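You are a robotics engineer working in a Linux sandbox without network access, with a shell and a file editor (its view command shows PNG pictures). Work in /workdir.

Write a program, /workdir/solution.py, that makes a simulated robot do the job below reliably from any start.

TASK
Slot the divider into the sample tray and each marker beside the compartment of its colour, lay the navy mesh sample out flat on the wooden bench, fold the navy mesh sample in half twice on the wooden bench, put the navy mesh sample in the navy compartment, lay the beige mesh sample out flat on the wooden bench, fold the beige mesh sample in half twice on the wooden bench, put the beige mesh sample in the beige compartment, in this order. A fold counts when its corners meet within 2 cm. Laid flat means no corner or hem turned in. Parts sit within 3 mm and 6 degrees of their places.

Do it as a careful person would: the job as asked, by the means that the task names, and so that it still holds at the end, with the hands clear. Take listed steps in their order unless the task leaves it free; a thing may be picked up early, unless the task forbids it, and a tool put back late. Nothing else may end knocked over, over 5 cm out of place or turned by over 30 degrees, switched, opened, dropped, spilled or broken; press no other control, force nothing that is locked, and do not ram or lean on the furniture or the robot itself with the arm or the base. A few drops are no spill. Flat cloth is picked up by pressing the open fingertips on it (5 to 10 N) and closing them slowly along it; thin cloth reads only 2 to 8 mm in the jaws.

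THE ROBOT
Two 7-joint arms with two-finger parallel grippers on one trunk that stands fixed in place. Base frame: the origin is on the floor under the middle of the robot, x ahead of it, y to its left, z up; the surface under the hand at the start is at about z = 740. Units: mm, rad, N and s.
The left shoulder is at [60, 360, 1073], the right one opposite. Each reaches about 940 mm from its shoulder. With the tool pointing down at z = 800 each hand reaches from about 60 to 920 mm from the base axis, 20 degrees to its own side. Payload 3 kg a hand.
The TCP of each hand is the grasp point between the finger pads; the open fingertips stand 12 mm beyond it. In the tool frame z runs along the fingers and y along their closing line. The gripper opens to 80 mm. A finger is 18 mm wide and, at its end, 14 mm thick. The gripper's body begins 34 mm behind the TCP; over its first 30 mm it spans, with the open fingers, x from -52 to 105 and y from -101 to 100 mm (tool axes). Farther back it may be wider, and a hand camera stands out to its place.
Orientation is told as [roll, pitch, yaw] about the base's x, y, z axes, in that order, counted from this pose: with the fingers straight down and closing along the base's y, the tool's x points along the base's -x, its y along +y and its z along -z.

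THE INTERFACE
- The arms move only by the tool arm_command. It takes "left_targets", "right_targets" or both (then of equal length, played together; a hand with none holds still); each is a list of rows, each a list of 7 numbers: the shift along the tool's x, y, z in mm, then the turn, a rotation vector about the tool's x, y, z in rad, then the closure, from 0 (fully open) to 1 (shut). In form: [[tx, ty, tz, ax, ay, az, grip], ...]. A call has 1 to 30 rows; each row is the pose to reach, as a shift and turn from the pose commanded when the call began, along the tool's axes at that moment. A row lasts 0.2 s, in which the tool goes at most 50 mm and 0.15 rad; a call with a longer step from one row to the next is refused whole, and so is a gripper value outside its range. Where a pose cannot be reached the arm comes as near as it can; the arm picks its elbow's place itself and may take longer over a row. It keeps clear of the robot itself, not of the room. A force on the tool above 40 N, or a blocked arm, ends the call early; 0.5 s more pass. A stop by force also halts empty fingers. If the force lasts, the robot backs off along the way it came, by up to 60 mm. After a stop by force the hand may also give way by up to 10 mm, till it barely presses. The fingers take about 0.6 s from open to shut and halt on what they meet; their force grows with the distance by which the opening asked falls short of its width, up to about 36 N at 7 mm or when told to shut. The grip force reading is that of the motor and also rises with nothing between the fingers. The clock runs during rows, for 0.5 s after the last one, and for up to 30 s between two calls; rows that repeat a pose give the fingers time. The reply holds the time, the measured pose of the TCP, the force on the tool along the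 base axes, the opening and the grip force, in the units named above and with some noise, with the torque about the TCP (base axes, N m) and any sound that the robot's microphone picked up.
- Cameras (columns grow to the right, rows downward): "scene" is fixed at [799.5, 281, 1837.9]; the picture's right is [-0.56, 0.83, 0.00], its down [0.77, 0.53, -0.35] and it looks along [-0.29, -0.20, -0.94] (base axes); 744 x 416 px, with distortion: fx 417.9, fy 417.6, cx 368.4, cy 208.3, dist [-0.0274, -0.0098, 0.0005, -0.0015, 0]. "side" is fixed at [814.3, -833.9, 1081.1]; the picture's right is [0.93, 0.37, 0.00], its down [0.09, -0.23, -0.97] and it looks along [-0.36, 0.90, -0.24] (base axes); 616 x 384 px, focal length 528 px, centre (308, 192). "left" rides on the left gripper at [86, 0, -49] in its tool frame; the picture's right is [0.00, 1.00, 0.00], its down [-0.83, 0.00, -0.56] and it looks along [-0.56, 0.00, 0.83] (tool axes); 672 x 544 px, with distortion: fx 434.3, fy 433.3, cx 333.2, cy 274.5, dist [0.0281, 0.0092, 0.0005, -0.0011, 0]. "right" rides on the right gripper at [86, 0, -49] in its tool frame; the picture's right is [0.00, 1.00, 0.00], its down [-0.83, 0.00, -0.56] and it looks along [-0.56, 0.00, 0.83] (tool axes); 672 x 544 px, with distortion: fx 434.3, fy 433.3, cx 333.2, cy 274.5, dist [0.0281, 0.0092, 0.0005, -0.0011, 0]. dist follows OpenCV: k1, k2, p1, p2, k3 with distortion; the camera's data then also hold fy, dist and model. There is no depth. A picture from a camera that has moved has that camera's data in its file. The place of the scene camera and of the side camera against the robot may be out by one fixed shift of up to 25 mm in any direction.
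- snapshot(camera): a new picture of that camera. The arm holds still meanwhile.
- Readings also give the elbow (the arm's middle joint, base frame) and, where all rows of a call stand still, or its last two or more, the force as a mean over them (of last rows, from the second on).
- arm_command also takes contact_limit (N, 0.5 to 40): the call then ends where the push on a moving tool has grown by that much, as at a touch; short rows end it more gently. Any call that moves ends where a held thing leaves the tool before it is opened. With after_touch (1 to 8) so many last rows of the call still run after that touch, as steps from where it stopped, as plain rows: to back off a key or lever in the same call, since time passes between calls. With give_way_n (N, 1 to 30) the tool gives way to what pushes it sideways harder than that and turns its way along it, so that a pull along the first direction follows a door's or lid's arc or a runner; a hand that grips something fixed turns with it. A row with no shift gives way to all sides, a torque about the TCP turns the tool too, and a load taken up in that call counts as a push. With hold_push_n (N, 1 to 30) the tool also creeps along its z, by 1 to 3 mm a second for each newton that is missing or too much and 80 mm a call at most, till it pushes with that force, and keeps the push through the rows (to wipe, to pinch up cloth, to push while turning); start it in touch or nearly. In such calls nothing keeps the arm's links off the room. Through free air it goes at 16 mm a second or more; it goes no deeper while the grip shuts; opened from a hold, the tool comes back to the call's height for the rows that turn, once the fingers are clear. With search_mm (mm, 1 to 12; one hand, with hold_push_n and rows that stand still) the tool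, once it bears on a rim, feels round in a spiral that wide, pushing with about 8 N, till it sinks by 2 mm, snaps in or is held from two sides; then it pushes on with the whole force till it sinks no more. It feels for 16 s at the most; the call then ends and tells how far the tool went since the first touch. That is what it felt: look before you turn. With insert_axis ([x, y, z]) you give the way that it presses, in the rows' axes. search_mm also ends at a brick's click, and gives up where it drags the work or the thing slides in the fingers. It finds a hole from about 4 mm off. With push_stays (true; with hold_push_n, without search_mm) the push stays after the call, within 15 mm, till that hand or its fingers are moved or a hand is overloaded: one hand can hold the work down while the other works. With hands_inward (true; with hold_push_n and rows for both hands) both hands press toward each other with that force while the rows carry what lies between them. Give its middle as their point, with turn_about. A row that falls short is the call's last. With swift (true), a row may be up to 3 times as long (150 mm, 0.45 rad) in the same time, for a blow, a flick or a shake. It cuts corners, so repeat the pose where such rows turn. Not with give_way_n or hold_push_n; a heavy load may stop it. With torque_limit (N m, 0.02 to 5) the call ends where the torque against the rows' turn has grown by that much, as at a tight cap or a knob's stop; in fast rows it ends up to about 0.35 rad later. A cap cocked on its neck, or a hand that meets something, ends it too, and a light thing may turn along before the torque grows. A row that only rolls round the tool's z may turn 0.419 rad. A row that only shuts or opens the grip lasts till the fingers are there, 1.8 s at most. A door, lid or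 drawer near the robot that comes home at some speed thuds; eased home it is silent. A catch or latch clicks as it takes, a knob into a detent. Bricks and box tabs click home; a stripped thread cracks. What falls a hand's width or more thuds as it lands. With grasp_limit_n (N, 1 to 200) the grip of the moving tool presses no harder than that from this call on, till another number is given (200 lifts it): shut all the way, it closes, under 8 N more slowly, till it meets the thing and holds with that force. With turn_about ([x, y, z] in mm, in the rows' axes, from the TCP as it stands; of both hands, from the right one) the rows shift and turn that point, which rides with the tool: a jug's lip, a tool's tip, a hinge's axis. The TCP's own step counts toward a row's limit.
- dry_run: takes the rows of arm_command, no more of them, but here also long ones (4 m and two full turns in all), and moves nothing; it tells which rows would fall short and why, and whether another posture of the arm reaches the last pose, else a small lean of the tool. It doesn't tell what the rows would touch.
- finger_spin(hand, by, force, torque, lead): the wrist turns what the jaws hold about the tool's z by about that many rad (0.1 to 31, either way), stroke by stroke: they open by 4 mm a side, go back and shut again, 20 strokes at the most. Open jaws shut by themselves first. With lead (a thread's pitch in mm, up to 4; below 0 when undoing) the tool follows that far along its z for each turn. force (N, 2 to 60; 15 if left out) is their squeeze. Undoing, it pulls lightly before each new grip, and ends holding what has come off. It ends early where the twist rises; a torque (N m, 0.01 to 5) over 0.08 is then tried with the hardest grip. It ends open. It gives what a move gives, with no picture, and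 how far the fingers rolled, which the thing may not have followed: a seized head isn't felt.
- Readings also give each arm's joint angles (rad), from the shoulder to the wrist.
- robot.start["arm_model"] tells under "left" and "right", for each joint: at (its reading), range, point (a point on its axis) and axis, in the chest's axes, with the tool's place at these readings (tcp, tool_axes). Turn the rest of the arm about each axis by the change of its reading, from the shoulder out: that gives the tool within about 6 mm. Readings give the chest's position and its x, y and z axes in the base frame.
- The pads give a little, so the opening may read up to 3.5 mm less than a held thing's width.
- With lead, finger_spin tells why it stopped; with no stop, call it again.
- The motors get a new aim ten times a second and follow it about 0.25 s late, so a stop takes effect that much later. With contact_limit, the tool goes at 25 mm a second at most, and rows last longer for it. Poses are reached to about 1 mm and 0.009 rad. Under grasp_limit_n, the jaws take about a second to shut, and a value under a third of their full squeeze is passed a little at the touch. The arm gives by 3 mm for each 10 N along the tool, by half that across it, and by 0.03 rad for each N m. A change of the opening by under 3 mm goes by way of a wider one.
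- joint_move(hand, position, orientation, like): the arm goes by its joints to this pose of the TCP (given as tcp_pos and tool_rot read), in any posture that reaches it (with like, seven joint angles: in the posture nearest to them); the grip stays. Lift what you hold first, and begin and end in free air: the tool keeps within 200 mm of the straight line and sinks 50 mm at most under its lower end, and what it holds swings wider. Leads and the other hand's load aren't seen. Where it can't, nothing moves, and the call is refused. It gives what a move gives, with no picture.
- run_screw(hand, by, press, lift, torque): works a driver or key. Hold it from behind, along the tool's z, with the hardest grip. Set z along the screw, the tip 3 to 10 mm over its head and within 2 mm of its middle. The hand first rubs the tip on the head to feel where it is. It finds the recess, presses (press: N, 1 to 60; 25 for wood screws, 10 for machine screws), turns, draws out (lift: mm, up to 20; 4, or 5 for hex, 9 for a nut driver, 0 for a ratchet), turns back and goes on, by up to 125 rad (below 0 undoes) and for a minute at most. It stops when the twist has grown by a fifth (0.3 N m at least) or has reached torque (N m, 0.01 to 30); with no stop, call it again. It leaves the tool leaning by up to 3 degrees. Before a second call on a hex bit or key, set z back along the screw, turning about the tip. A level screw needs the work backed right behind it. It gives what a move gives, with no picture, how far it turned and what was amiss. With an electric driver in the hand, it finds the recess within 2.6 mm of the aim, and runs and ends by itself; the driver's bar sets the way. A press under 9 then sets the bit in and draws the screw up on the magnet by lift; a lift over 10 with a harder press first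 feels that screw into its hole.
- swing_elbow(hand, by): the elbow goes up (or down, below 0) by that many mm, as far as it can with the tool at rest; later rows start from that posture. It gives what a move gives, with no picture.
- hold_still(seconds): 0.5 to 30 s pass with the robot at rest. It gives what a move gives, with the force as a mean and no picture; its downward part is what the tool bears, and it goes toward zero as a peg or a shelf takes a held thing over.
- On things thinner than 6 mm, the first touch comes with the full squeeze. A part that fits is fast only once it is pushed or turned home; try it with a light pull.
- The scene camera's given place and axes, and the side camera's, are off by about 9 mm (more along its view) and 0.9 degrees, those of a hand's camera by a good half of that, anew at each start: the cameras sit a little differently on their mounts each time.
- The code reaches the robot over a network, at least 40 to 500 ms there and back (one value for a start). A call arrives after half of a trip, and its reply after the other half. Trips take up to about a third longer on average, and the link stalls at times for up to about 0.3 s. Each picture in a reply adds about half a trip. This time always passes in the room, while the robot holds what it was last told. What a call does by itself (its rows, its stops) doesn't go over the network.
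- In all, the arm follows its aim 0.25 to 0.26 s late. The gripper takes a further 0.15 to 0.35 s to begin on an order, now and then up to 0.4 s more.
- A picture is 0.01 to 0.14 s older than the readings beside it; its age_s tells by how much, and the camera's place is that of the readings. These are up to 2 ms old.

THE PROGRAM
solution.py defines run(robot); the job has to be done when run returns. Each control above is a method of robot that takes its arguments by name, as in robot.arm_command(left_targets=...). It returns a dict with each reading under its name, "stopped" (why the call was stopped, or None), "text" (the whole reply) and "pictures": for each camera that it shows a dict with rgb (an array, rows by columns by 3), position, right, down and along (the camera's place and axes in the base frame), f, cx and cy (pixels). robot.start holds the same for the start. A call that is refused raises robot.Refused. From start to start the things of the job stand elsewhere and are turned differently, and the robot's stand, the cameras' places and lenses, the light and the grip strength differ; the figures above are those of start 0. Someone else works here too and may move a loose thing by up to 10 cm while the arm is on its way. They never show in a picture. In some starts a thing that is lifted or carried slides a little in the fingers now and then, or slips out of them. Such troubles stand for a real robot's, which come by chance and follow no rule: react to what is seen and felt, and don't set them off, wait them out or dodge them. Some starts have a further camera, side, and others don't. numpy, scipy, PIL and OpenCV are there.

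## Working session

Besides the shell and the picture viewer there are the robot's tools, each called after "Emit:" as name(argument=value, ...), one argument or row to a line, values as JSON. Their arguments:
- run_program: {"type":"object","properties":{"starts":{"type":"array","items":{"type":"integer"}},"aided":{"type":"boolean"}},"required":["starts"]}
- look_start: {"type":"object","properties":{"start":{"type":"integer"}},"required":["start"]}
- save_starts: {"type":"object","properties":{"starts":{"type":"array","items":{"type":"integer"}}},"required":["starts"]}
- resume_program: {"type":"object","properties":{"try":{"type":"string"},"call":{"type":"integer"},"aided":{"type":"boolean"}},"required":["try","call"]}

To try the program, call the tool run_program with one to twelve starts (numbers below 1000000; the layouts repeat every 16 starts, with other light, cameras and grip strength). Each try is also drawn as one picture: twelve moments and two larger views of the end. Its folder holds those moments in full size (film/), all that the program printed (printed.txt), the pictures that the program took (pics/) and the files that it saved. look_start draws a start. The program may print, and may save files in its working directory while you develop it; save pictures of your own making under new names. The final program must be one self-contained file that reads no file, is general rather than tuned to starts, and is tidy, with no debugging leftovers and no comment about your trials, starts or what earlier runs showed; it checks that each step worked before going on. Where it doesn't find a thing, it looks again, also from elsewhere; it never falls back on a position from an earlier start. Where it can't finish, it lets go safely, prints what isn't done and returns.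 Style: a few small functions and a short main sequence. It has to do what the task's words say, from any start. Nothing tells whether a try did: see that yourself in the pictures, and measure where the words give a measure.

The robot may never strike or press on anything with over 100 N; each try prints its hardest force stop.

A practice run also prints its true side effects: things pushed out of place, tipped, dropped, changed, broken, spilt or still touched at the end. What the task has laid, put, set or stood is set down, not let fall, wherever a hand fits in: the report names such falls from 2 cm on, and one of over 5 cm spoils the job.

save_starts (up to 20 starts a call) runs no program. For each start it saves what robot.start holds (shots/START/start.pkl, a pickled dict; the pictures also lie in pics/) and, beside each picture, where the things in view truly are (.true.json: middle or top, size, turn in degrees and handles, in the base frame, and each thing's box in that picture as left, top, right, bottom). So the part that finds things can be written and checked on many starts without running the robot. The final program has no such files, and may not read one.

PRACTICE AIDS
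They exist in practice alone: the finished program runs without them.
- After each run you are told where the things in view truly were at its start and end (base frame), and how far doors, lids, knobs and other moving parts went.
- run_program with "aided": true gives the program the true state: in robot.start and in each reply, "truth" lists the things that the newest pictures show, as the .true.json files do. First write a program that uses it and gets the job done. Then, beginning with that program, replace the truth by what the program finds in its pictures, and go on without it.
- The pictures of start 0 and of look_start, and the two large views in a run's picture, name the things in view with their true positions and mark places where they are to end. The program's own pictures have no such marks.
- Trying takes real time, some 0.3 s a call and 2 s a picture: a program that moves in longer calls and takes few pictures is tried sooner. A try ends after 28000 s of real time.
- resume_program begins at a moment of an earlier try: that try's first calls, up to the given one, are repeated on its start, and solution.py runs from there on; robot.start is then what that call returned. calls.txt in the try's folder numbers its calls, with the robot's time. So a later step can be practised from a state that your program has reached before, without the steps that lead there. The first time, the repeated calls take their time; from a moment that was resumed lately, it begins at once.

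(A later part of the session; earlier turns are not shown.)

```bash
cd /workdir && cat lib/00_head.py lib/dev.py lib/10_arms.py
```

```text
"""Fits out the sample tray, then lays out, folds and stows the two mesh samples.

Units are mm, rad and N, all in the robot's base frame.
"""
from functools import cached_property
from typing import NamedTuple

import cv2
import numpy as np
from scipy import ndimage
from scipy.optimize import least_squares
from scipy.spatial.transform import Rotation

HANDS = ("left", "right")
SIDE = {"left": 1, "right": -1}
OTHER = {"left": "right", "right": "left"}
UP = np.array([0.0, 0.0, 1.0])
BENCH = 740.0
TIP = 12.0                              # the fingertips stand this far beyond the TCP
LENS = np.array([86.0, 0.0, -49.0])     # a hand's camera in its tool frame
LENS_PITCH = 0.594                      # the camera looks this far ahead of the fingers


class Trouble(Exception):
    """A step cannot be done."""


# ---------------------------------------------------------------- geometry

def vec(*values):
    return np.array(values, float)


def at(point, z):
    return vec(point[0], point[1], z)


def heading(angle):
    return vec(np.cos(angle), np.sin(angle), 0)


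def bearing(direction):
    return np.arctan2(direction[1], direction[0])


def span(a, b=(0, 0)):
    """Distance in the plane of the bench."""
    return np.hypot(a[0] - b[0], a[1] - b[1])


def wrap(angle, period=2 * np.pi, middle=0.0):
    return (angle - middle + period / 2) % period - period / 2 + middle


def spin(rotation_vector):
    return cv2.Rodrigues(np.array(rotation_vector, float))[0]


def turn_of(matrix):
    return Rotation.from_matrix(matrix).as_rotvec()


def yawed(angles):
    return Rotation.from_rotvec(np.multiply.outer(angles, UP)).as_matrix()


def lattice(*ranges):
    return np.stack(np.meshgrid(*ranges, indexing="ij"), -1).reshape(-1, len(ranges))


def grid(centre, reach, step):
    steps = np.arange(-reach, reach + step / 2, step)
    return centre + lattice(steps, steps, [0])


def combine(centres, axes):
    """Every centre with every set of axes."""
    return np.repeat(centres, len(axes), 0), np.tile(axes, (len(centres), 1, 1))


def tool(yaw=0.0, pitch=0.0, roll=0.0):
    """Axes of a hand; with no pitch and roll its fingers point straight down."""
    return Rotation.from_euler("xyz", [roll, pitch, yaw]).as_matrix() * [-1, 1, -1]


import os, time, pickle
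def log(*a):
    with open('log.txt','a') as f: print(*[np.round(x,2).tolist() if isinstance(x,np.ndarray) else round(float(x),3) if isinstance(x,(float,np.floating)) else x for x in a], file=f)
def startno(): return int(os.getcwd().split('start')[-1].split('_')[0])
def runno(): return int(os.path.basename(os.getcwd()).split('_')[0])
TRUTH = {}; LIMIT = 900
class Spy:
    def __init__(s, robot):
        s.r = robot; s.start = robot.start; s.Refused = robot.Refused; s.n = 0; s.note(robot.start); s.t0 = time.time()
    def note(s, rep):
        for t in (rep.get('truth') or []):
            if isinstance(t, dict): TRUTH[t['name']] = t
    def __getattr__(s, name):
        def call(**kw):
            if time.time()-s.t0 > LIMIT: raise SystemExit('dev time limit')
            t = time.time(); rep = getattr(s.r, name)(**kw); s.note(rep); s.n += 1
            if name == 'snapshot':
                log('  #%d snap %s' % (s.n, kw['camera']))
                if rep.get('truth'): pickle.dump(dict(TRUTH), open('truth_%03d.pkl' % s.n, 'wb'))
            elif 'time' in rep:
                hs = [h for h in HANDS if h+'_targets' in kw or kw.get('hand') == h]
                log('  #%d %s %.0fs t=%.0f' % (s.n, name[:5], time.time()-t, rep['time']), (rep['stopped'] or '')[:160], *['%s %s f%s w%s' % (h[0], rep[h+'_tcp_pos'], rep[h+'_contact_force'], rep[h+'_grip_width']) for h in hs], *([l for l in rep['text'].split('\n') if 'first touch' in l or 'sound' in l or 'hear' in l]))
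            return rep
        return call

NM={'divider':'tray divider','navy':'navy marker','beige':'beige marker'}
def truth(n, pose):
    t = TRUTH.get(NM[n])
    return ('err', pose[0]-t['centre'], t['tilt']) if t else ()
def keep(name, v):
    pickle.dump(dict(rgb=v.rgb.astype(np.uint8), place=v.place, frame=v.frame, inner=v.inner, lens=v.lens.copy()), open(name+'.pkl','wb'))

NSHOW=[0]
def show(m, colour):
    t=m.tone; im=np.clip((280*np.exp(t)-12)/(1+np.exp(t)),0,255); im=np.clip((im-im[m.seen].mean())*1.3+140,0,255).astype(np.uint8); im[~m.seen]//=3
    Q=lambda p:(int(round(p[1]-m.origin[1])),int(round(p[0]-m.origin[0])))
    if m.area:
        for p in m.outline[::3]: im[Q(p)[::-1]]=(255,0,0)
    for c in m.corners:
        for l in c.legs: cv2.line(im,Q(c.point),Q(c.point+l*c.clear),(0,255,0),1)
        cv2.putText(im,str(int(c.clear)),Q(c.point+c.legs.sum(0)*25),0,0.6,(255,255,0),2)
    NSHOW[0]+=1; [keep('s%02d_%d'%(NSHOW[0],k),v) for k,v in enumerate(m.views)]; cv2.imwrite('s%02d.jpg'%NSHOW[0], im[...,::-1])
    if m.area and len(im)>300: b=m.box(); log('see s%02d'%NSHOW[0], colour, int(m.area), m.whole, b[0][:2].round(), round(b[3]), round(b[4]), round(np.degrees(bearing(b[1])),1), [int(c.clear) for c in m.corners], 'FLAT'*bool(m.is_flat()))
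NOB=[0]
def oblique(f, colour, c):
    f.arms.park('left'); tray = c[1] < f.side - 250
    v=f.arms.look('right', at(c,750+6*tray)+[8,8,0], 170, 0.6 if tray else 0.85, 0.9); NOB[0]+=1
    if v: keep('ob%02d'%NOB[0], v); log('oblique', NOB[0])
def guarded(fn):
    def run(robot):
        import traceback
        try: fn(Spy(robot))
        except Trouble as e: log('TROUBLE', e)
        except Exception: log('CRASH', traceback.format_exc()); print('CRASH')
    return run
# ---------------------------------------------------------------- arms

class Arms:
    """Moves the hands to poses in the base frame and keeps the newest readings."""

    def __init__(self, robot):
        self.robot = robot
        self.now = robot.start
        self.chest = np.array(robot.start["chest position"])
        self.model = robot.start["arm_model"]
        self.gap = {hand: min(80.0, robot.start[hand + "_grip_width"]) for hand in HANDS}
        self.lens = {hand: np.zeros(6) for hand in HANDS}
        self.parking = {hand: vec(400, 690 * SIDE[hand], BENCH + 380) for hand in HANDS}

    def pos(self, hand):
        return np.array(self.now[hand + "_tcp_pos"])

    def axes(self, hand):
        roll, pitch, yaw = self.now[hand + "_tool_rot"]
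        return tool(yaw, pitch, roll)

    def width(self, hand):
        return self.now[hand + "_grip_width"]

    def weight(self, hand):
        self.now = self.robot.hold_still(seconds=1.0)
        return -self.now.get(hand + "_mean force", self.now[hand + "_contact_force"])[2]

    def shoulder(self, hand):
        return self.chest + self.model[hand]["point"][1]

    def forward(self, hand, joints, links=7):
        """The pose of the hand at these joint angles; with fewer links, the place of the joint after them."""
        model = self.model[hand]
        pos, axes = np.array([*model["point"], model["tcp"]][links]), np.array(model["tool_axes"]).T
        for i in reversed(range(links)):
            turn = spin(np.multiply(model["axis"][i], joints[i] - model["at"][i]))
            pos, axes = turn @ (pos - model["point"][i]) + model["point"][i], turn @ axes
        return pos + self.chest, axes

    def posture(self, hand, pos, axes):
        """Elbow-up joint angles for a pose, well inside their ranges and with the elbow clear of the trunk, or None."""
        low, high = np.array(self.model[hand]["range"]).T + [[0.12], [-0.12]]
        low[3] = 0.6
        swing = -SIDE[hand] * bearing(pos - self.shoulder(hand))
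        roll = wrap(SIDE[hand] * (bearing(axes[:, 1]) - np.pi / 2) + swing, middle=(low[6] + high[6]) / 2)
        joints = easy = np.clip([swing, 0.3, 0, 1.9, 0, 1.0, roll], low + 0.01, high - 0.01)

        def misfit(joints, stiffness):
            p, a = self.forward(hand, joints)
            return np.r_[p - pos, 200 * cv2.Rodrigues(a @ axes.T)[0].ravel(), (joints - easy) * [1, .1, 1.5, .1, 1, .1, .1] * stiffness]

        for stiffness in (30, 1):
            fit = least_squares(misfit, joints, bounds=(low, high), max_nfev=20, ftol=1e-3, args=[stiffness])
            joints = fit.x
        return joints if np.linalg.norm(fit.fun[:6]) < 2 and span(self.forward(hand, joints, 3)[0]) > 185 else None

    def reaches(self, hand, pos, axes):
        return self.posture(hand, pos, axes) is not None

    def apart(self, poses):
        """The least distance between the middle lines of the two forearms and wrists, at poses that they reach."""
        lines = []
        for hand, (pos, axes) in poses.items():
            joints = self.posture(hand, pos, axes)
            chain = [self.forward(hand, joints, links)[0] for links in (3, 5, 6)] + [pos - 100 * axes[:, 2]]
            lines.append(np.linspace(chain[:-1], chain[1:], 12).reshape(-1, 3))
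        return np.linalg.norm(lines[0][:, None] - lines[1], axis=2).min()

    def glide(self, ways, step=35, rows=1, **options):
        """Takes each hand through its list of (position, axes, gap); what is None or left out stays."""
        poses = {hand: [(self.pos(hand), self.axes(hand), self.gap[hand])] for hand in ways}
        for leg in zip(*ways.values()):
            starts = [poses[hand][-1] for hand in ways]
            ends = [[old if new is None else new for old, new in zip(start, (*goal, None, None))]
                    for start, goal in zip(starts, leg)]
            turns = [turn_of(a[1].T @ b[1]) for a, b in zip(starts, ends)]
            count = int(np.ceil(max(rows, *[np.linalg.norm(turn) / 0.14 for turn in turns],
                                    *[np.linalg.norm(b[0] - a[0]) / step for a, b in zip(starts, ends)])))
            for hand, a, b, turn in zip(ways, starts, ends, turns):
                poses[hand] += [(a[0] + (b[0] - a[0]) * u, a[1] @ spin(turn * u), a[2] + (b[2] - a[2]) * u)
                                for u in np.arange(1, count + 1) / count]
        for first in range(0, len(poses[hand]) - 1, 30):
            targets = {}
            for hand, path in poses.items():
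                origin, frame, _ = path[first]
                targets[hand + "_targets"] = [
                    [*(frame.T @ (p - origin)).tolist(), *turn_of(frame.T @ a).tolist(), float(np.clip(1 - gap / 80, 0, 1))]
                    for p, a, gap in path[first + 1:first + 31]]
                self.gap[hand] = path[first:first + 31][-1][2]
            self.now = self.robot.arm_command(**targets, **options)
            if self.now["stopped"]:
                return False
        return True

    def move(self, hand, pos=None, axes=None, gap=None, **options):
        return self.glide({hand: [(pos, axes, gap)]}, **options)

    def shift(self, hand, by, **options):
        return self.move(hand, self.pos(hand) + by, **options)

    def settle(self, hand, pos, axes):
        """Moves to a pose, and again while it is off by over a millimetre."""
        for _ in range(3):
            if not self.move(hand, pos, axes, step=20, rows=3) or np.linalg.norm(pos - self.pos(hand)) < 1:
                break

    def touch(self, hand, pos, axes=None, limit=4):
        """Moves gently toward a pose; tells whether it met something on the way."""
        return not self.move(hand, pos, axes, step=5, contact_limit=limit)

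    def carry(self, hand, pos, axes):
        """Goes straight to a pose; the hand turns the way round that its wrist allows."""
        start, joints = self.pos(hand), np.array(self.now[hand + "_joint angles"])
        change = self.posture(hand, pos, axes)
        if change is None:
            return False
        way = [(start + (pos - start) * u, self.forward(hand, joints + (change - joints) * u)[1]) for u in (1 / 3, 2 / 3)]
        return self.glide({hand: way + [(pos, axes)]}, step=30) and np.linalg.norm(pos - self.pos(hand)) < 15

    def travel(self, hand, pos, axes):
        """Goes through free air to a pose, and arrives with the elbow up."""
        joints = self.posture(hand, pos, axes)
        if joints is None:
            return False
        if self.pos(hand)[2] < BENCH + 170:
            self.move(hand, at(self.pos(hand), BENCH + 180))
        above = at(pos, max(pos[2], BENCH + 180))
        angles = Rotation.from_matrix(axes * [-1, 1, -1]).as_euler("xyz")
        try:
            self.now = self.robot.joint_move(hand=hand, position=above.tolist(), orientation=angles.tolist(),
                                             like=joints.tolist())
        except self.robot.Refused as why:
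            log('refused', why)
            return False
        if above[2] > pos[2]:
            self.move(hand, pos, axes)
        return np.linalg.norm(pos - self.pos(hand)) < 15

    def park(self, hand):
        if np.linalg.norm(self.pos(hand) - self.parking[hand]) > 30:
            self.travel(hand, self.parking[hand], tool(0.3 * SIDE[hand]))

    def photo(self, hand):
        return View(self.robot.snapshot(camera=hand)["pictures"][hand], self.lens[hand])

    def look(self, hand, spot, distance, tilt=0.2, yaw=0.0):
        """A picture of a spot; the view slants more and more till the arm can take it."""
        for slant in np.arange(tilt, 1.0, 0.1):
            axes = tool(yaw, LENS_PITCH - slant - 0.13)
            camera = spot + distance * (UP * np.cos(slant) - heading(yaw) * np.sin(slant))
            if self.travel(hand, camera - axes @ LENS, axes):
                self.now = self.robot.hold_still(seconds=0.5)
                return self.photo(hand)
        return None

    def scan(self, hand, spot, distance, tilt=0.12, yaw=0.0):
        """Three pictures of a spot from places close together, for heights; none if the arm can't take them."""
        views = [self.look(hand, spot, distance, tilt, yaw)]
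        if not views[0]:
            return []
        start = self.pos(hand)
        for step in ([-0.06, -0.03, 0], [-0.05, 0.17, 0]):
            self.glide({hand: [(start + yawed(yaw) @ step * distance,), (None,)]}, rows=2)
            views.append(self.photo(hand))
        return views
```

```bash
cd /workdir && cat lib/60_cloth.py
```

```text
# ---------------------------------------------------------------- seeing the samples

LONG, SHORT = 378.0, 291.0      # a sample's hems
PITCH = 5.6                     # from thread to thread of its weave


def grown(mask, by):
    """A mask widened by so many pixels, or narrowed if that is below 0."""
    disc = cv2.getStructuringElement(cv2.MORPH_ELLIPSE, (2 * abs(by) + 1,) * 2)
    return (cv2.dilate if by > 0 else cv2.erode)(mask.astype(np.uint8), disc) > 0


def largest(mask):
    labels, _ = ndimage.label(mask)
    return mask & (labels == np.bincount(labels[mask], minlength=1).argmax())


def unit(direction):
    return heading(bearing(direction))


class Corner(NamedTuple):
    point: np.ndarray
    legs: np.ndarray        # along its two edges; the second is a quarter turn to the left of the first
    clear: float            # how far from the corner the cloth is smooth and its edges straight
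    run: int                # its place along the outline, which runs anticlockwise
    smooth: np.ndarray      # for each leg, whether a pinch along it would find smooth cloth


class Sample:
    """A mesh sample as one picture shows it, redrawn from straight above at a pixel for each millimetre."""

    def __init__(self, views, colour, centre, reach=330, z=BENCH + 3):
        self.views, view = views, views[0]
        self.origin, steps = vec(centre[0] - reach, centre[1] - reach, z), np.arange(2 * reach)
        pixels = view.pixels(self.origin + lattice(steps, steps, [0])).reshape(2 * reach, -1, 2).astype(np.float32)
        self.seen = view.shows(pixels)
        rgb = blur(view.rgb, 0.4 * view.inner[0, 0] / np.linalg.norm(view.place - at(centre, z)))
        rgb = np.clip(cv2.remap(rgb, pixels, None, cv2.INTER_CUBIC, borderMode=cv2.BORDER_REPLICATE), 0, 255)
        self.tone = np.log((rgb + 12) / (280 - rgb))
        self.weave, self.twist, bare = self.find_weave()
        blueness = blur(np.log((rgb[..., 2] + 12) / (rgb[..., 0] + 12)), 2)
        blue = blueness - np.median(blueness[bare] if bare.any() else blueness) > 0.4
        self.mask = self.find_mask(grown(blue, -2) if colour == "navy" else ~grown(blue, 6), bare | (blue != (colour == "navy")))
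        self.area = self.mask.sum()
        if self.area:
            ring = max(cv2.findContours(self.mask.astype(np.uint8), cv2.RETR_EXTERNAL, cv2.CHAIN_APPROX_NONE)[0], key=len)[:, 0]
            run = np.r_[0, np.cumsum(np.linalg.norm(np.diff(ring, axis=0), axis=1))]
            self.outline = self.origin + np.stack([np.interp(np.arange(run[-1]), run, k) for k in (ring[:, 1], ring[:, 0], 0 * run)], 1)
            self.middle = self.origin + [*ndimage.center_of_mass(self.mask), 0]
            self.cut = self.value(ndimage.binary_erosion(self.seen, iterations=12), self.outline) < 0.5
            self.whole = not self.cut.any()
        self.corners = self.find_corners() if self.area > 2000 else []

    def value(self, image, points):
        return sample(image.astype(np.float32), (points - self.origin)[..., 1::-1])

    def box(self):
        """The least rectangle round the outline: its middle, its axes and its sides, the longer first."""
        middle, sides, degrees = cv2.minAreaRect(self.outline[:, :2].astype(np.float32))
        angle = wrap(np.radians(degrees) + (sides[0] < sides[1]) * np.pi / 2, np.pi, np.pi / 2)
        return at(middle, BENCH), heading(angle), heading(angle - np.pi / 2), max(sides), min(sides)

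    def is_flat(self):
        """Whether it shows four corners, its hems at full length between them, its full area and no hump."""
        corners = np.array([corner.point for corner in self.corners])
        if len(corners) != 4:
            return False
        hems = np.sort(np.linalg.norm(corners - np.roll(corners, 1, 0), axis=1))
        usual, highest = np.percentile(self.height[grown(self.mask, -4)], [50, 99.9])
        return np.abs(hems - [SHORT, SHORT, LONG, LONG]).max() < 16 and self.area > 0.97 * LONG * SHORT and highest < usual + 9

    def is_folded(self):
        """Whether it is a rectangle of half its area or less."""
        *_, length, width = self.box()
        return 0.8 * length * width < self.area < 0.6 * LONG * SHORT

    def outer_corner(self, point, legs):
        """The corner near a point that all layers together make, or None."""
        rim = (self.outline[~self.cut] - point) @ legs.T
        rim = rim[(abs(rim) < 45).all(1)]
        return at(point + np.percentile(rim, 8, axis=0) @ legs, self.origin[2]) if len(rim) > 40 else None

    def lifted(self, points, inward=0):
        """The true places of points of the drawing, going by the heights there or a step inward."""
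        eye, z = self.views[0].camera()[0], self.value(self.height, points + inward)[..., None]
        return eye + (points - eye) * (z - eye[2]) / (self.origin[2] - eye[2])

    def top_corner(self, point, legs, below=np.inf):
        """The top layer's corner near a point: the innermost square step in the heights, down to less than below."""
        insets = np.arange(-25, 50)
        points, score = at(point, self.origin[2]) + lattice(insets, insets) @ legs, 3
        for leg, inward in (legs, legs[::-1]):
            lines = points[:, None, None] + np.arange(5, 36, 5)[:, None] * (leg + np.linspace(-0.24, 0.24, 7)[:, None, None] * inward)
            outer, inner, deep = (self.value(self.height, lines + inward * step) for step in (-3, 3, 9))
            steps = np.clip(inner - outer - np.maximum(deep - inner, 0), -1, 3) * (outer < below)
            score = np.minimum(score, steps.mean(2).max(1))
        labels, count = ndimage.label(score.reshape(len(insets), -1) > 1.7)
        corners = [points[labels.ravel() == label + 1] for label in range(count)]
        corners = [near[near @ legs.sum(0) > (near @ legs.sum(0)).max() - 6].mean(0) for near in corners if len(near) > 4]
        corner = max(corners, key=lambda corner: corner @ legs.sum(0), default=None)
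        return None if corner is None else self.lifted(corner, 6 * legs.sum(0))

    def long_hems(self):
        """Pairs of corners with a long hem between them; seen from that hem, the left one comes first."""
        return [(a, b) for a, b in zip(self.corners, self.corners[1:] + self.corners[:1])
                if -55 < (b.run - a.run) % len(self.outline) - LONG < 45 and a.smooth[0] and b.smooth[1]]

    def smooth(self, points, directions, reach):
        """Which of these lines, given by their middles, run over one layer of smooth cloth."""
        lines = points[:, None] + directions[:, None] * np.linspace(-reach, reach, 13)[:, None]
        twist = np.hypot(*(self.value(part(4 * self.twist), lines).mean(1) for part in (np.cos, np.sin)))
        return (self.value(self.weave * self.mask, lines).min(1) > 2) & (twist > 0.8)

    def sweep_heights(self, levels):
        """How badly the pictures agree at each pixel, were the cloth at each of these heights."""
        eye, costs = self.views[0].camera()[0], []
        for z in levels:
            scale = (z - eye[2]) / (self.origin[2] - eye[2])
            plane = np.c_[[0, scale, 0], [scale, 0, 0], eye + (self.origin - eye) * scale]
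            first, *others = (cv2.warpPerspective(view.detail, view.camera()[1] @ (plane - np.outer(view.camera()[0], UP)), self.mask.shape,
                                                  flags=cv2.WARP_INVERSE_MAP | cv2.INTER_CUBIC) for view in self.views)
            costs.append(blur(sum((other - first) ** 2 for other in others), 2))
        return np.array(costs)

    @cached_property
    def height(self):
        """The z of the cloth at each pixel."""
        levels = np.arange(BENCH - 8, BENCH + 76, 2)
        costs = self.sweep_heights(levels)
        best = costs.argmin(0).clip(1, len(levels) - 2)
        below, here, above = (np.take_along_axis(costs, best[None] + k, 0)[0] for k in (-1, 0, 1))
        height = levels[best] + np.clip((below - above) / (below - 2 * here + above + 1e-6), -2, 2)
        return np.where(self.mask, cv2.medianBlur(height.astype(np.float32), 5), BENCH)

    def find_weave(self):
        """How clearly threads cross at each pixel, their direction up to a quarter turn, and where all is smooth."""
        grey = self.tone.mean(2)
        grey -= blur(grey, 2.5)
        x, y = np.indices(grey.shape, np.float32) * np.float32(2 * np.pi / PITCH)
        angles, waves = np.arange(12, dtype=np.float32) * np.float32(np.pi / 12), []
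        for angle in angles:
            phase = x * np.cos(angle) + y * np.sin(angle)
            waves.append(np.hypot(blur(grey * np.cos(phase), 4), blur(grey * np.sin(phase), 4)))
        waves = np.array(waves)
        crossed, floor = np.minimum(waves[:6], waves[6:]), np.sort(waves, 0)[3]
        noise = np.percentile(floor[self.seen], 30)
        twist = np.angle(np.tensordot(np.exp(4j * angles[:6]), crossed ** 2, 1)) / 4
        return blur(crossed.max(0), 2) / (blur(floor, 3) + 1.3 * noise) * self.seen, twist, self.seen & (waves.max(0) < 5 * noise)

    def find_mask(self, coloured, other):
        """The largest woven patch of the right colour, out to the sharpest edge round it."""
        woven = grown(grown(coloured & (self.weave > 3), -4), 4)
        patch = largest(ndimage.binary_fill_holes(grown(woven, 14)))
        inside = grown(patch, -14) & coloured
        outside = ~grown(patch, 10) | (other & ~grown(inside, 4)) | ~self.seen
        smooth = blur(self.tone, 1.6)
        slope = np.hypot(*(np.linalg.norm(np.gradient(smooth, axis=k), axis=2) for k in (0, 1)))
        cost = (np.sqrt(slope / slope.max()) * 60000).astype(np.uint16)
        return largest(flood(cost, grown(inside, -4), outside))

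    def find_corners(self):
        """The square corners of the outline whose edges run with the weave."""
        ring, corners = self.outline, []
        ahead, behind = np.roll(ring, -25, 0) - ring, np.roll(ring, 25, 0) - ring
        bend = np.linalg.norm(ahead + behind, axis=1) * self.value(self.mask, ring + (ahead + behind) / 4)
        for i in np.flatnonzero((bend > 22) & ~self.cut & (bend == ndimage.maximum_filter1d(bend, 50, mode="wrap"))):
            sides = [ring[(i + way * np.arange(6, 120)) % len(ring)] for way in (1, -1)]
            legs = np.array([unit(side[25:40].mean(0) - side[:15].mean(0)) for side in sides])
            normals = np.cross(UP, legs)[:, :2]
            if abs(legs[0] @ legs[1]) > 0.3:
                continue
            point = at(np.linalg.solve(normals, [normal @ side[:30, :2].mean(0) for normal, side in zip(normals, sides)]), ring[0, 2])
            legs = np.array([heading(bearing(legs.sum(0)) + turn) for turn in (-np.pi / 4, np.pi / 4)])
            twist = self.twist[tuple((point + legs.sum(0) * 20 - self.origin)[:2].astype(int).clip(0, len(self.twist) - 1))]
            straight = [np.argmax(np.r_[abs(np.cross(leg, side - point)[:, 2]) > 3 + np.arange(114) / 8, True]) + 6
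                        for leg, side in zip(legs, sides)]
            steps = lattice(*[np.arange(14, 120, 4)] * 2)
            rough = self.value(self.weave, point + steps @ legs) < 2
            clear = min(*straight, steps[rough].sum(1).min(initial=120))
            if abs(wrap(twist - bearing(legs[0]), np.pi / 2)) < 0.2 and clear > 40:
                smooth = self.smooth(point + [[40, 22], [22, 40]] @ legs, legs, 24)
                corners.append(Corner(self.lifted(point, 10 * legs.sum(0)) if self.views[1:] else point, legs, clear, i, smooth))
        return corners


def flood(cost, inside, outside):
    """Where the flood from inside arrives first, when both floods rise through the costs."""
    for level in np.percentile(cost[~inside & ~outside], np.linspace(4, 100, 25)) if inside.any() else ():
        low = (cost <= level)
        for _ in range(6):
            inside = inside | (grown(inside, 1) & low & ~outside)
            outside = outside | (grown(outside, 1) & low & ~inside)
    return inside
```

```bash
cd /workdir && cat lib/70_fold.py | head -400
```

```text
# ---------------------------------------------------------------- pinching cloth

P = dict(press=3, inward=12, gap2=48, press2=8, short2=27, bias2=1)
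SHUT = 1.2
READING = {0: (2.2, 30), 1: (2.2, 7.2), 2: (7, 15), 4: (14.2, 30)}     # the jaws' opening with so many layers pinched


class Pinch(NamedTuple):
    point: np.ndarray       # where the open fingers come down
    yaw: float
    gap: float
    slide: np.ndarray       # the hand moves by this while it shuts, so that the inner finger stays put
    corner: np.ndarray = None


def corner_pinch(corner, leg, yaw):
    """A pinch that closes along one leg of a corner, with the hand turned near to a yaw."""
    hem, side = corner.legs[leg], corner.legs[1 - leg]
    return Pinch(corner.point + 40 * hem + 15 * side, wrap(bearing(hem) - np.pi / 2, np.pi, yaw), 50, 19 * hem, corner.point)


def all_pinches(sample, missed):
    """Pinches at the corners and at smooth places near the outline, each with its worth; none near a missed one."""
    pinches = [(100 + corner.clear, corner_pinch(corner, leg, 0)) for corner in sample.corners for leg in np.flatnonzero(corner.smooth)]
    spots = grid(sample.middle, 280, 14)
    depth = sample.value(ndimage.distance_transform_edt(sample.mask), spots)
    spots = spots[(depth > 22) & (depth < 60)]
    for yaw in np.arange(-3, 3) * np.pi / 6:
        smooth = spots[sample.smooth(spots, np.tile(heading(yaw + np.pi / 2), (len(spots), 1)), 38)]
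        pinches += [(np.clip(4 * (BENCH + 20 - spot[2]), 0, 60), Pinch(spot, yaw, 56, np.zeros(3)))
                    for spot in (sample.lifted(smooth) if len(smooth) else ())]
    return [(worth, pinch) for worth, pinch in pinches if all(span(pinch.point, spot) > 35 for spot in missed)]


def bulk(yaw, direction):
    """How far a hand stands out from its TCP in a direction."""
    x, y, _ = direction @ tool(yaw)
    return max(101 * abs(y) + 52 * abs(x), 105 * x + 45 * abs(y))


class Folder:
    """Lays out, folds and stows the samples, on the bare part of the bench to the left of the tray."""

    def __init__(self, cell):
        self.cell, self.arms = cell, cell.arms
        self.random = np.random.default_rng(0)
        rim = cell.tray[0] + lattice([-205, 205], [-155, 155], [0]) @ cell.tray[1].T
        self.side = rim[:, 1].max() + 245
        self.front = self.find_front(rim[:, 0].min())
        self.middle = vec(self.front + 207, self.side, BENCH)
        self.arms.parking["left"][:2] = self.front + 120, self.side + 440
        self.last_seen = {"navy": self.middle + [-30, 280, 0], "beige": self.middle + [260, 320, 0]}
        # An arm cannot fold tighter than 345 mm from its shoulder; nearer than that, the hands lean outward.
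        aside = np.clip(self.arms.shoulder("left")[1] - abs(self.side) - 150, 0, 345)
        short = np.sqrt(345 ** 2 - aside ** 2) + self.arms.shoulder("left")[0] - self.front - 72
        self.lean = np.clip(short / 207, 0, 0.35)
        self.grips = {}
        log('zone', self.front, self.side, self.lean)

    def find_front(self, beyond):
        """The x of the bench's front edge: the first long line on the robot's side of a given x."""
        line, xs = Shape([(vec(0, -300, 0), vec(0, 300, 0), UP, UP)], 8), np.arange(beyond - 15, beyond - 300, -1.0)
        for back in (0, 100, -60):
            view = self.arms.look("right", vec(beyond - back, self.side - 150, BENCH), 500, 0.05)
            if view:
                scores = line.score([view], *combine(lattice(xs, [self.side - 150], [BENCH]), yawed(np.arange(-3, 4) / 100)))
                scores = scores.reshape(len(xs), -1).max(1)
                if scores.max() > 0.55:
                    first = np.argmax(scores > 0.55)
                    return xs[first + scores[first:first + 6].argmax()]
        raise Trouble("the bench's edge was not found")

    def scan(self, colour, spot, distance, reach, yaw=0.0):
        """What pictures from above a spot show of a sample, or None."""
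        hand = "left" if spot[1] > self.side - 60 else "right"
        self.arms.park(OTHER[hand])
        views = self.arms.scan(hand, spot, distance, 0.12, -SIDE[hand] * yaw)
        sample = views and Sample(views, colour, spot, reach, spot[2])
        if sample and sample.area > 2000:
            show(sample, colour)
            return sample
        return None

    def see(self, colour, distance=490, height=3):
        """The whole sample from above; looks where it was last, then all over the bench."""
        spots = sorted(lattice((self.front + 150, self.front + 420), self.side + np.arange(-700, 400, 330), [BENCH]),
                       key=lambda spot: span(spot, self.last_seen[colour]))
        for spot in [self.last_seen[colour]] + spots:
            for far, yaw in ((distance, 0), (500, 0), (500, 1.3), (600, 0)):
                sample = self.scan(colour, at(spot, BENCH + height), far, 330, yaw)
                if not sample:
                    break
                centred = far > 450 and span(spot, sample.middle) < 40
                spot = self.last_seen[colour] = sample.middle
                if sample.whole or centred:
                    return sample
        raise Trouble(f"the {colour} sample was not found")

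    def grip(self, yaw):
        return tool(yaw, self.lean * np.cos(yaw))

    def can_pinch(self, pinches):
        return all(pinch.point[0] - abs(np.sin(pinch.yaw)) * pinch.gap / 2 > self.front + 12
                   and self.arms.reaches(hand, at(pinch.point, z), self.grip(pinch.yaw))
                   for hand, pinch in pinches.items() for z in (BENCH + TIP, BENCH + 130))

    def keeps_arms_apart(self, pinches):
        return self.arms.apart({hand: (at(pinch.point, BENCH + TIP), self.grip(pinch.yaw)) for hand, pinch in pinches.items()}) > 222

    def holding(self):
        return [hand for hand in HANDS if self.arms.gap[hand] < SHUT + 0.1 and self.arms.width(hand) > READING[0][0]]

    def still_there(self, hand, pinch, colour):
        """Whether a look from just above shows the cloth where it is to be pinched."""
        near = Sample([self.arms.photo(hand)], colour, pinch.point, 130, pinch.point[2])
        if pinch.corner is None:
            return near.value(near.mask, grid(pinch.point, 20, 10)).mean() > 0.3
        log('still', hand, near.area and np.linalg.norm(near.outline - pinch.corner, axis=1).min())
        return near.area and np.linalg.norm(near.outline - pinch.corner, axis=1).min() < 15

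    def pinch(self, pinches, colour, force=6, layers=0):
        """Presses the open fingertips on the cloth and closes them along it.

        Tells whether every hand holds it, and by that many layers if a number is given.
        """
        arms, between = self.arms, np.mean([pinch.point for pinch in pinches.values()], 0)
        for hand in HANDS:
            if hand not in pinches or any(span(arms.pos(hand), pinches[other].point) < 300 for other in pinches if other != hand):
                arms.park(hand)
        axes = {hand: tool(pinch.yaw) if layers > 1 else self.grip(pinch.yaw) for hand, pinch in pinches.items()}
        for hand, pinch in pinches.items():
            if not any(arms.travel(hand, at(pinch.point + (pinch.point - between) * spread + [30, 0, 0], BENCH + 220), axes[hand])
                       for spread in (0.35, 0)):
                return False

        def over(height):
            return {hand: at(pinch.point, BENCH + height) - axes[hand][:, 2] * TIP for hand, pinch in pinches.items()}

        arms.glide({hand: [(pos, axes[hand], 80)] for hand, pos in over(120).items()})
        if not all(self.still_there(hand, pinch, colour) for hand, pinch in pinches.items()):
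            return False
        arms.glide({hand: [(pos, axes[hand], pinches[hand].gap)] for hand, pos in over(33).items()}, step=20)
        arms.glide({hand: [(pos, axes[hand])] for hand, pos in over(5 + 9 * self.lean).items()}, step=5, contact_limit=4)
        arms.glide({hand: [(None,)] for hand in pinches}, rows=4, hold_push_n=force)
        arms.glide({hand: [(arms.pos(hand) + pinch.slide, None, SHUT)] for hand, pinch in pinches.items()}, rows=14, hold_push_n=force)
        log('pinched', [arms.width(hand) for hand in pinches], [arms.pos(hand).round().tolist() for hand in pinches], force, layers)
        if all(READING[layers][0] < arms.width(hand) < READING[layers][1] for hand in pinches):
            return True
        self.unpinch({hand: -pinch.slide for hand, pinch in pinches.items()}, max(pinch.gap for pinch in pinches.values()), 3)
        return False

    def release(self, hands, gap=50):
        """Opens the fingers and lifts the hands off."""
        arms = self.arms
        arms.glide({hand: [(None, None, gap)] for hand in hands})
        arms.glide({hand: [(arms.pos(hand) + UP * 30,), (arms.pos(hand) + UP * 170, None, 80)] for hand in hands}, step=25)

    def unpinch(self, slides, gap, force):
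        """The pinch in reverse: presses the fingertips on the cloth and opens them along it, which draws the pleat out."""
        arms = self.arms
        arms.glide({hand: [(None,)] for hand in slides}, rows=4, hold_push_n=force)
        arms.glide({hand: [(arms.pos(hand) + slide, None, gap)] for hand, slide in slides.items()}, rows=12, hold_push_n=force)
        self.release(slides, gap)

    def set_down(self):
        """Lays the sample on the bench from wherever the hands hold it, and lets go."""
        arms = self.arms
        for goal in (self.middle + [80, 0, 0], self.middle, None, None):
            hands = self.holding()
            for hand in HANDS:
                if hand not in hands and arms.gap[hand] < 40:
                    arms.move(hand, gap=80)
                    arms.park(hand)
            if not hands:
                return
            between = np.mean([arms.pos(hand) for hand in hands], 0)
            shift = at(between if goal is None else goal, BENCH + 32) - between
            if arms.glide({hand: [(arms.pos(hand) + shift * [0.8, 0.8, 0.5],), (arms.pos(hand) + shift,)] for hand in hands}, step=25) \
                    and all(arms.pos(hand)[2] < BENCH + 45 for hand in hands):
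                break
        self.release(hands)

    # ------------------------------------------------------------ both hands together

    def width(self):
        return span(self.arms.pos("left"), self.arms.pos("right"))

    def sweep(self, way, width, aside=0, step=32, **options):
        """Takes both hands, side by side, through places given from the middle of the bare place, outward and up."""
        self.arms.glide({hand: [(self.middle + [x, aside + SIDE[hand] * width / 2, z], self.grips[hand]) for x, z in way] for hand in HANDS},
                        step=step, **options)
        return len(self.holding()) == 2 and all(abs(self.arms.pos(hand)[2] - BENCH - way[-1][1]) < 12 for hand in HANDS)

    def hang(self, pinches, place, aside=0):
        """Lifts the cloth in both hands and draws it taut; returns how far apart they are then, or 0 if one lost it."""
        arms, width = self.arms, self.width()
        start, angle = (arms.pos("left") + arms.pos("right")) / 2, bearing(arms.pos("left") - arms.pos("right"))
        shift, turn, ways = self.middle + [place[0], aside, place[1]] - start, wrap(np.pi / 2 - angle), {}
        for hand, pinch in pinches.items():
            yaw = 0 if abs(pinch.yaw + turn) < 0.5 else pinch.yaw + turn
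            ways[hand] = [(start + shift * [u, u, rise] + heading(angle + turn * u) * SIDE[hand] * width / 2,
                           spin([0, self.lean * u, 0]) @ tool(pinch.yaw + (yaw - pinch.yaw) * u, self.lean * np.cos(pinch.yaw) * (1 - u)))
                          for u, rise in ((0, 0.1), (0.3, 0.45), (0.65, 0.8), (1, 1))]
            self.grips[hand] = ways[hand][-1][1]
        held = arms.glide(ways, step=32) and len(self.holding()) == 2 and self.sweep([place], 470, aside, step=4, contact_limit=2.5)
        log('taut', held, width, self.width())
        return self.width() - 6 if held else 0

    def land(self, middle, along, forward, width):
        """Sets a long hem down: inward, so that the corners trail outward, then by the pinch in reverse."""
        arms, axes = self.arms, self.grip(bearing(along) - np.pi / 2)

        def pose(hand, half, height, short=0):
            return at(middle + along * SIDE[hand] * half - forward * short, BENCH + height) - axes[:, 2] * TIP, axes

        half = width / 2
        arms.glide({hand: [pose(hand, half + 2, 40, 14), pose(hand, half - P['inward'], 18, 2), pose(hand, half + 1, 11)]
                    for hand in HANDS}, step=6)
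        self.unpinch({hand: along * SIDE[hand] * 20 for hand in HANDS}, 50, P['press'])

    # ------------------------------------------------------------ laying flat

    def hem_pinches(self, sample, ways, missed=()):
        """Pinches for the ends of a long hem, and the first of these ways (1 is outward) that it can be laid by it."""
        for way in ways:
            for a, b in sample.long_hems():
                (left, left_leg), (right, right_leg) = [(a, 0), (b, 1)][::-way]
                yaw = wrap(bearing(left.point - right.point) - np.pi / 2)
                pinches = {"left": corner_pinch(left, left_leg, yaw), "right": corner_pinch(right, right_leg, yaw)}
                fresh = all(sum(span(pinch.point, spot) < 20 for spot in missed) < 2 for pinch in pinches.values())
                if abs(yaw) < 1.3 and fresh and self.can_pinch(pinches) and self.keeps_arms_apart(pinches):
                    return pinches, way
        return None, 0

    def wide_pinches(self, sample, missed, whim):
        """Pinches far apart for both hands, at corners as far as there are any, or None."""
        choices = all_pinches(sample, missed)
        if not choices:
            return None
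        points = np.array([pinch.point for _, pinch in choices])
        worths = [worth for worth, _ in choices] + whim * np.sin(points @ heading(self.random.uniform(0, 7)) / 40 + self.random.uniform(0, 7))
        lengths = np.linalg.norm(points - points[:, None], axis=2)
        scores = (lengths + worths + worths[:, None]) * (lengths > 225) * (points[:, None, 1] - points[:, 1] > 0.3 * lengths)
        far, close = {hand: [] for hand in HANDS}, []
        for index in np.argsort(-scores, None)[:min(6000, np.count_nonzero(scores))]:
            pair = dict(zip(HANDS, (choices[k][1] for k in divmod(index, len(choices)))))
            across = unit(pair["left"].point - pair["right"].point)
            pair = {hand: pinch._replace(yaw=wrap(pinch.yaw, np.pi, bearing(across) - np.pi / 2 - 0.6 * SIDE[hand]))
                    for hand, pinch in pair.items()}
            room = span(*(pinch.point + pinch.slide for pinch in pair.values()))
            way = pair["left"].point - pair["right"].point
            if (room > 12 + sum(bulk(pinch.yaw, -SIDE[hand] * across) for hand, pinch in pair.items())
                    and all(span(pinch.point, spot) > 12 for hand, pinch in pair.items() for spot in far[hand])
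                    and all(span(way, other) > 12 for other in close)):
                failing = [hand for hand in HANDS if not self.can_pinch({hand: pair[hand]})]
                if failing:
                    far[failing[0]].append(pair[failing[0]].point)
                elif self.keeps_arms_apart(pair):
                    return pair
                else:
                    close.append(way)
        return None

    def drag(self, sample, colour, missed):
        """Draws the sample by one hand onto the bare place; one that is there or folded is first lifted till it hangs."""
        arms, way = self.arms, self.middle - sample.middle
        low = way[1] < -200 and not sample.is_folded()
        way = unit(way) if span(way) > 150 else heading(self.random.choice([-1, 1]) * np.pi / 2)
        goal = at(self.middle + way * [100, 170, 0], BENCH + 28)
        choices = sorted(all_pinches(sample, missed), key=lambda choice: -choice[1].point @ way * low - choice[0])
        if sample.is_folded():
            choices.insert(0, (0, Pinch(sample.middle + [*self.random.uniform(-20, 10, 2), 0], 0, 44, np.zeros(3))))
        for _, pinch in choices[:60]:
            for hand in sorted(HANDS, key=lambda hand: span(arms.shoulder(hand), pinch.point)):
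                if self.can_pinch({hand: pinch}) and arms.reaches(hand, goal, self.grip(pinch.yaw)):
                    log('drag', hand, low, pinch.point, goal)
                    if not self.pinch({hand: pinch}, colour, 5):
                        return [pinch.point]
                    start = arms.pos(hand)
                    middle = [start + UP * 20, at((start + goal) / 2, BENCH + 70)] if low else \
                        [start + UP * 380, at(self.middle - way * [60, 190, 0], BENCH + 420)]
                    if arms.glide({hand: [(pos,) for pos in (*middle, goal)]}, step=30) and arms.pos(hand)[2] < BENCH + 45:
                        self.release([hand])
                    self.set_down()
                    self.last_seen[colour] = self.middle
                    return []
        if not missed:
            raise Trouble(f"the {colour} sample is out of reach")
        return []

    def lay_flat(self, colour):
        """Spreads the sample out; returns the pinches for the hem by which it can be folded."""
        way, missed, spreads = 1, [], 0
        for _ in range(24):
            sample = self.see(colour)
            near, _ = self.hem_pinches(sample, [-1], missed)
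            if near and sample.is_flat() and span(sample.middle, self.middle) < 120:
                return near
            hem, way = self.hem_pinches(sample, [-way, way] if way else [-1, 1], missed)
            loose = span(sample.middle, self.middle) < 330 and spreads % 4 < 3 and not sample.is_folded()
            pinches = hem or (loose and self.wide_pinches(sample, missed, 25 * (spreads % 4)))
            log('lay', 'hem' if hem else 'wide' if pinches else 'drag', way)
            if not pinches:
                missed, spreads = missed + self.drag(sample, colour, missed), 0
            elif self.pinch(pinches, colour, 2.5 if hem and (sample.is_folded() or missed) else 6, 1 if hem else 0):
                width = self.hang(pinches, (-175 * way, 350) if hem else (-140, 390))
                if hem and abs(width - (LONG - 115)) < 22:
                    if self.sweep([(way * x, z) for x, z in ((-175, 320), (-145, 280), (10, 130), (110, 60))], width):
                        self.land(self.middle + [135 * way, 0, 0], vec(0, 1, 0), vec(way, 0, 0), width)
                elif width and self.sweep([(-170, 380), (-175, 320), (-110, 240), (15, 110), (120, 32)], width - 4):
                    self.release(HANDS)
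                self.set_down()
                self.last_seen[colour], missed, spreads = self.middle, [], spreads + (not hem)
            else:
                missed += [pinches[hand].point for hand in (HANDS if hem else [self.random.choice(HANDS)])]
        raise Trouble(f"the {colour} sample would not lie flat")

    # ------------------------------------------------------------ folding

    def corner_below(self, hand, colour):
        """The corner of the lower half that lies before a hand, or None."""
        spot = at(self.arms.pos(hand) + [-55, 50 * SIDE[hand], 0], BENCH + 3)
        near = Sample([self.arms.photo(hand)], colour, spot, 130)
        corners = [corner for corner in near.corners if span(corner.point, spot) < 55 and corner.legs.sum(0) @ [1, -SIDE[hand], 0] > 1.9]
        log('below', hand, [(corner.point - spot)[:2].round().tolist() for corner in corners])
        return min(corners, key=lambda corner: corner.point[0]).point if corners else None

    def inspect(self, colour, lower, legs, layers, floor=BENCH):
        """Looks at a fold's open corner: returns its outermost place, and how far the top layer is inside the lowest.

        Where the top layer hides the others, it goes by where they were seen before. None if the corner is not neat.
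        """
        near = self.scan(colour, at(lower + legs.sum(0) * 20, floor + 3.6 * layers), 230, 110)
        if not near or not grown(near.mask, -25).any():
            return None
        level = np.percentile(near.height[grown(near.mask, -25)], 20)
        top, outer = near.top_corner(lower, legs, level - 1.5 if layers == 2 else np.inf), near.outer_corner(lower, legs)
        if top is None or outer is None:
            log('inspect none', top, outer)
            return None
        top, outer = top - 3 * legs.sum(0), near.lifted(outer, 5 * legs.sum(0))
        beyond, expected = (top - outer) @ legs.T, (top - lower) @ legs.T
        hump = near.value(near.height, top + lattice(*[np.arange(6, 50, 4)] * 2) @ legs).max() - level
        log('inspect', layers, 's%02d' % NSHOW[0], 'beyond', beyond.round(), 'exp', expected.round(), 'hump', round(hump), 'z', round(top[2] - floor), round(level - floor))
        return (outer, np.where(beyond > 3, beyond, np.minimum(beyond, expected))) if hump < 8 + 3 * layers else None

    def fold_first(self, colour, hem):
        """Hangs the flat sample by its near hem, lays the lower half out and brings the hem back over it.

        Returns the strip's open corners, the left one first, or None if they do not meet.
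        """
        if not self.pinch(hem, colour):
            return None
        width = self.hang(hem, (-130, 310), 50)
        self.last_seen[colour] = self.middle + [50, 50, 0]
        if width and self.sweep([(-100, 305), (-50, 260), (75, 155), (60, 125), (25, 85)], width, 50, step=28):
            below = [self.corner_below(hand, colour) for hand in HANDS]
            if all(corner is not None for corner in below) and abs(span(*below) - LONG) < 15:
                along = unit(below[0] - below[1])
                across = np.cross(along, UP)
                self.land(np.mean(below, 0) + across * 13 + along * 3, along, -across, width)
                log('fold1', width, span(*below), *below)
                ends = [self.inspect(colour, corner, np.array([across, -SIDE[hand] * along]), 2) for hand, corner in zip(HANDS, below)]
                return [end[0] for end in ends] if all(end and span(end[1]) < P.get('tol1', 14) for end in ends) else None
            if self.sweep([(175, 320), (145, 280), (-10, 130), (-110, 60)], width):
                self.land(self.middle - [135, 0, 0], vec(0, 1, 0), vec(-1, 0, 0), width)
        self.set_down()
        return None

    def pinch_end(self, hand, colour, corner, legs, layers):
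        """Pinches all layers at the open end of a folded sample; returns the TCP's place along the corner's legs, or None."""
        for more in range(3):
            across, edge, gap, force = (68, 9, P['gap2'], P['press2']) if layers == 2 else (60, 14, 70, 9)
            across, gap = across - 8 * more, gap + 3 * more
            slide = gap / 2 - 2.2 * layers
            pinch = Pinch(at(corner + [across, edge + gap / 2] @ legs, BENCH + 3.6 * layers), wrap(bearing(legs[0]), np.pi), gap,
                          legs[1] * slide, corner + legs[0] * 30)
            if self.pinch({hand: pinch}, colour, force + more, layers):
                return vec(across, edge + gap / 2 + slide)
        return None

    def fold_second(self, colour, left, right):
        """Lays the strip's left half over its right half; returns the open corner and its legs, or None if the corners do not meet."""
        arms, along = self.arms, unit(left - right)
        legs = np.array([np.cross(along, UP), along])
        held = self.pinch_end("left", colour, left, legs * [[1], [-1]], 2)
        if held is None:
            return None
        start, axes = arms.pos("left"), arms.axes("left")

        def way(corner, steps):
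            end = at(corner + (held + [P['bias2'], P['short2']]) @ legs, start[2])
            return {"left": [(start + (end - start) * share + UP * rise, axes) for share, rise in steps]}

        def lower(tag):
            view = arms.photo("right"); keep(colour + tag, view); near = Sample([view], colour, right, 110, BENCH + 2)
            found = near.outer_corner(right, legs) if near.area else None
            log('lower', tag, None if found is None else (found - right) @ legs.T)
            return found
```

```bash
cd /workdir && sed -n 400,450p lib/70_fold.py; cat exp/g5.py exp/boot.py; cat mk.sh sm.sh; cat sd.py; cat kv.py
```

```text
        self.last_seen[colour] = right + [75, 95] @ legs
        arms.look("right", right, 330, 0.6, 1.2); lower('a')
        arms.glide(way(right, ((.04, 22), (.25, 76), (.5, 135))), step=22); lower('b')
        arms.glide(way(right, ((.62, 122), (.76, 85))), step=22)
        found = lower('c')
        right = right if found is None else found
        arms.park("right")
        if not arms.glide(way(right, ((.88, 48), (.96, 32), (1, 26))), step=18) or not self.holding():
            self.set_down()
            return None
        self.release(["left"], 78)
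        end = self.inspect(colour, right, legs, 4)
        oblique(self, colour, right)
        return (end[0], legs) if end and span(end[1]) < P.get('tol2', 16) else None

    def stow(self, colour, corner, legs):
        """Takes the folded sample by its open end and lays it into its compartment; tells whether it lies there, still folded."""
        arms = self.arms
        self.cell.check_tray()
        centre, frame = self.cell.tray
        home = frame.T[:2] * np.sign(frame[0, 0])
        held = self.pinch_end("right", colour, corner, legs, 4)
        if held is None:
            return False
        start, axes = arms.pos("right"), tool(bearing(home[0]))
        corner = centre + frame @ COMPARTMENT[colour] - [78, 88] @ home
        end = at(corner + held @ home, start[2] + 6)
        self.last_seen[colour] = corner + [75, 95] @ home
        way = [(start + legs[1] * along + UP * rise,) for along, rise in ((10, 40), (50, 140), (60, 210))]
        way += [(end + home[1] * along + UP * rise, axes) for along, rise in ((85, 210), (85, 120))]
        if not arms.glide({"right": way}, step=28) or not self.holding():
            self.set_down()
            return False
        arms.photo("right")
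        arms.glide({"right": [(end + home[1] * along + UP * rise, axes) for along, rise in ((40, 62), (-6, 30), (2, 16), (0, 9))]}, step=14)
        self.unpinch({"right": -home[1] * 29}, 76, 4)
        sample = self.see(colour, 330, 20)
        inside = abs((sample.lifted(sample.outline[::10]) - centre) @ frame - COMPARTMENT[colour])[:, :2].max(0)
        end = self.inspect(colour, corner, home, 4, BENCH + 6)
        log('stowed', inside, np.percentile(sample.height[sample.mask], [20, 50, 99]) - BENCH)
        oblique(self, colour, corner)
        return bool(end) and span(np.maximum(end[1], 0)) < 18 and (inside < [100, 120]).all()
@guarded
def run(robot):
    global LIMIT; LIMIT = 1500
    c, f = boot(robot); a = c.arms; colour = 'navy'; f.last_seen[colour] = f.middle + [50, 50, 0]
    left, right = vec(421, 271, 746), vec(444, -105, 746)
    stack = f.fold_second(colour, left, right); log('STACK', stack)
    if stack: log('RESULT', f.stow(colour, *stack))
def boot(robot, state=True):
    robot.start = {**pickle.load(open('/workdir/shots/%d/start.pkl' % startno(), 'rb')), **robot.start}
    c = Cell(robot)
    if not state: return c
    c.tray, lens, front = pickle.load(open('/workdir/state5.pkl', 'rb'))
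    for h in HANDS: c.arms.lens[h][:] = lens[h]
    Folder.find_front = lambda s, b: front
    return c, Folder(c)
#!/bin/bash
cd /workdir; cat lib/00_head.py lib/dev.py $(ls lib/[1-8]*.py) $1 > solution.py; python3 -c "import ast;ast.parse(open('solution.py').read())"
#!/bin/bash
# sm.sh run [pattern]: short logs of a run
date; for d in /workdir/runs/$1_*; do echo "== $(basename $d)"; grep -v "^  #" $d/log.txt | grep -E "${2:-.}" | sed 's/\.0\b//g' | cut -c1-${3:-130}; done
exec(open('kv.py').read()); import sys
r=sys.argv[1]; ims=[]; box=eval(sys.argv[2])
for p in sorted(glob.glob(r+'/pics/*_side.png')):
    if '000_' in p: continue
    im=cv2.imread(p)[...,::-1]; ims.append(cv2.resize(255*(im[box[0]:box[1],box[2]:box[3]]/255.)**0.7,(330,330),interpolation=cv2.INTER_CUBIC))
for a in sys.argv[3:]:
    if a[0]=='s':
        n,reach=a.split(':'); m=smp(f'{r}/{n}','navy',int(reach),750); ims+=[cv2.resize(draw(m),(330,330)),cv2.resize(hm(m,740,45),(330,330))]
    else: ims.append(cv2.resize(gam(kv(f'{r}/{a}.pkl'))[:544,64:608],(330,330)))
sheet(ims,4)
exec(open('/workdir/sv.py').read())
def kv(p):
    v=pickle.load(open(p,'rb')); K=v['inner']
    return View(dict(rgb=v['rgb'],position=v['place'],right=v['frame'][:,0],down=v['frame'][:,1],along=v['frame'][:,2],f=K[0,0],fy=K[1,1],cx=K[0,2],cy=K[1,2]),v['lens'])
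import re, os
def hm(m,lo,span): return cv2.applyColorMap((np.clip((m.height-lo)/span,0,1)*255).astype(np.uint8),cv2.COLORMAP_TURBO)[...,::-1]
def gam(v): r=v.rgb; return 255*(r/255)**(0.6 if np.median(r[150:350,250:420])<110 else 1.3)
def crop(p,box=(90,390,130,530),size=(280,210)):
    if not os.path.exists(p): return np.zeros((size[1],size[0],3))
    return cv2.resize(gam(kv(p))[box[0]:box[1],box[2]:box[3]],size,interpolation=cv2.INTER_AREA)
def smp(pre,c,reach,z):
    V=[kv(f'{pre}_{k}.pkl') for k in range(3)]
    return Sample(V,c,V[0].on_plane(V[0].inner[:2,2]-[0,55],z)[0],reach,z)
import glob
def pic(run,L,i,g=0.65):
    n=sum(' snap ' in l for l in L[:i]); fs=sorted((f for f in glob.glob(f'{run}/pics/*.png') if not os.path.basename(f).startswith('000')),key=lambda f:int(os.path.basename(f).split('_')[0]))
    return 255*(cv2.imread(fs[n-1])[...,::-1]/255.)**g
def tag(im,t,s=1.2):
    im=np.clip(im,0,255).astype(np.uint8).copy(); cv2.putText(im,str(t),(4,int(28*s)),0,s,(255,0,0),max(1,int(2.2*s))); return im
def lines(run): return open(run+'/log.txt').read().split('\n')
```

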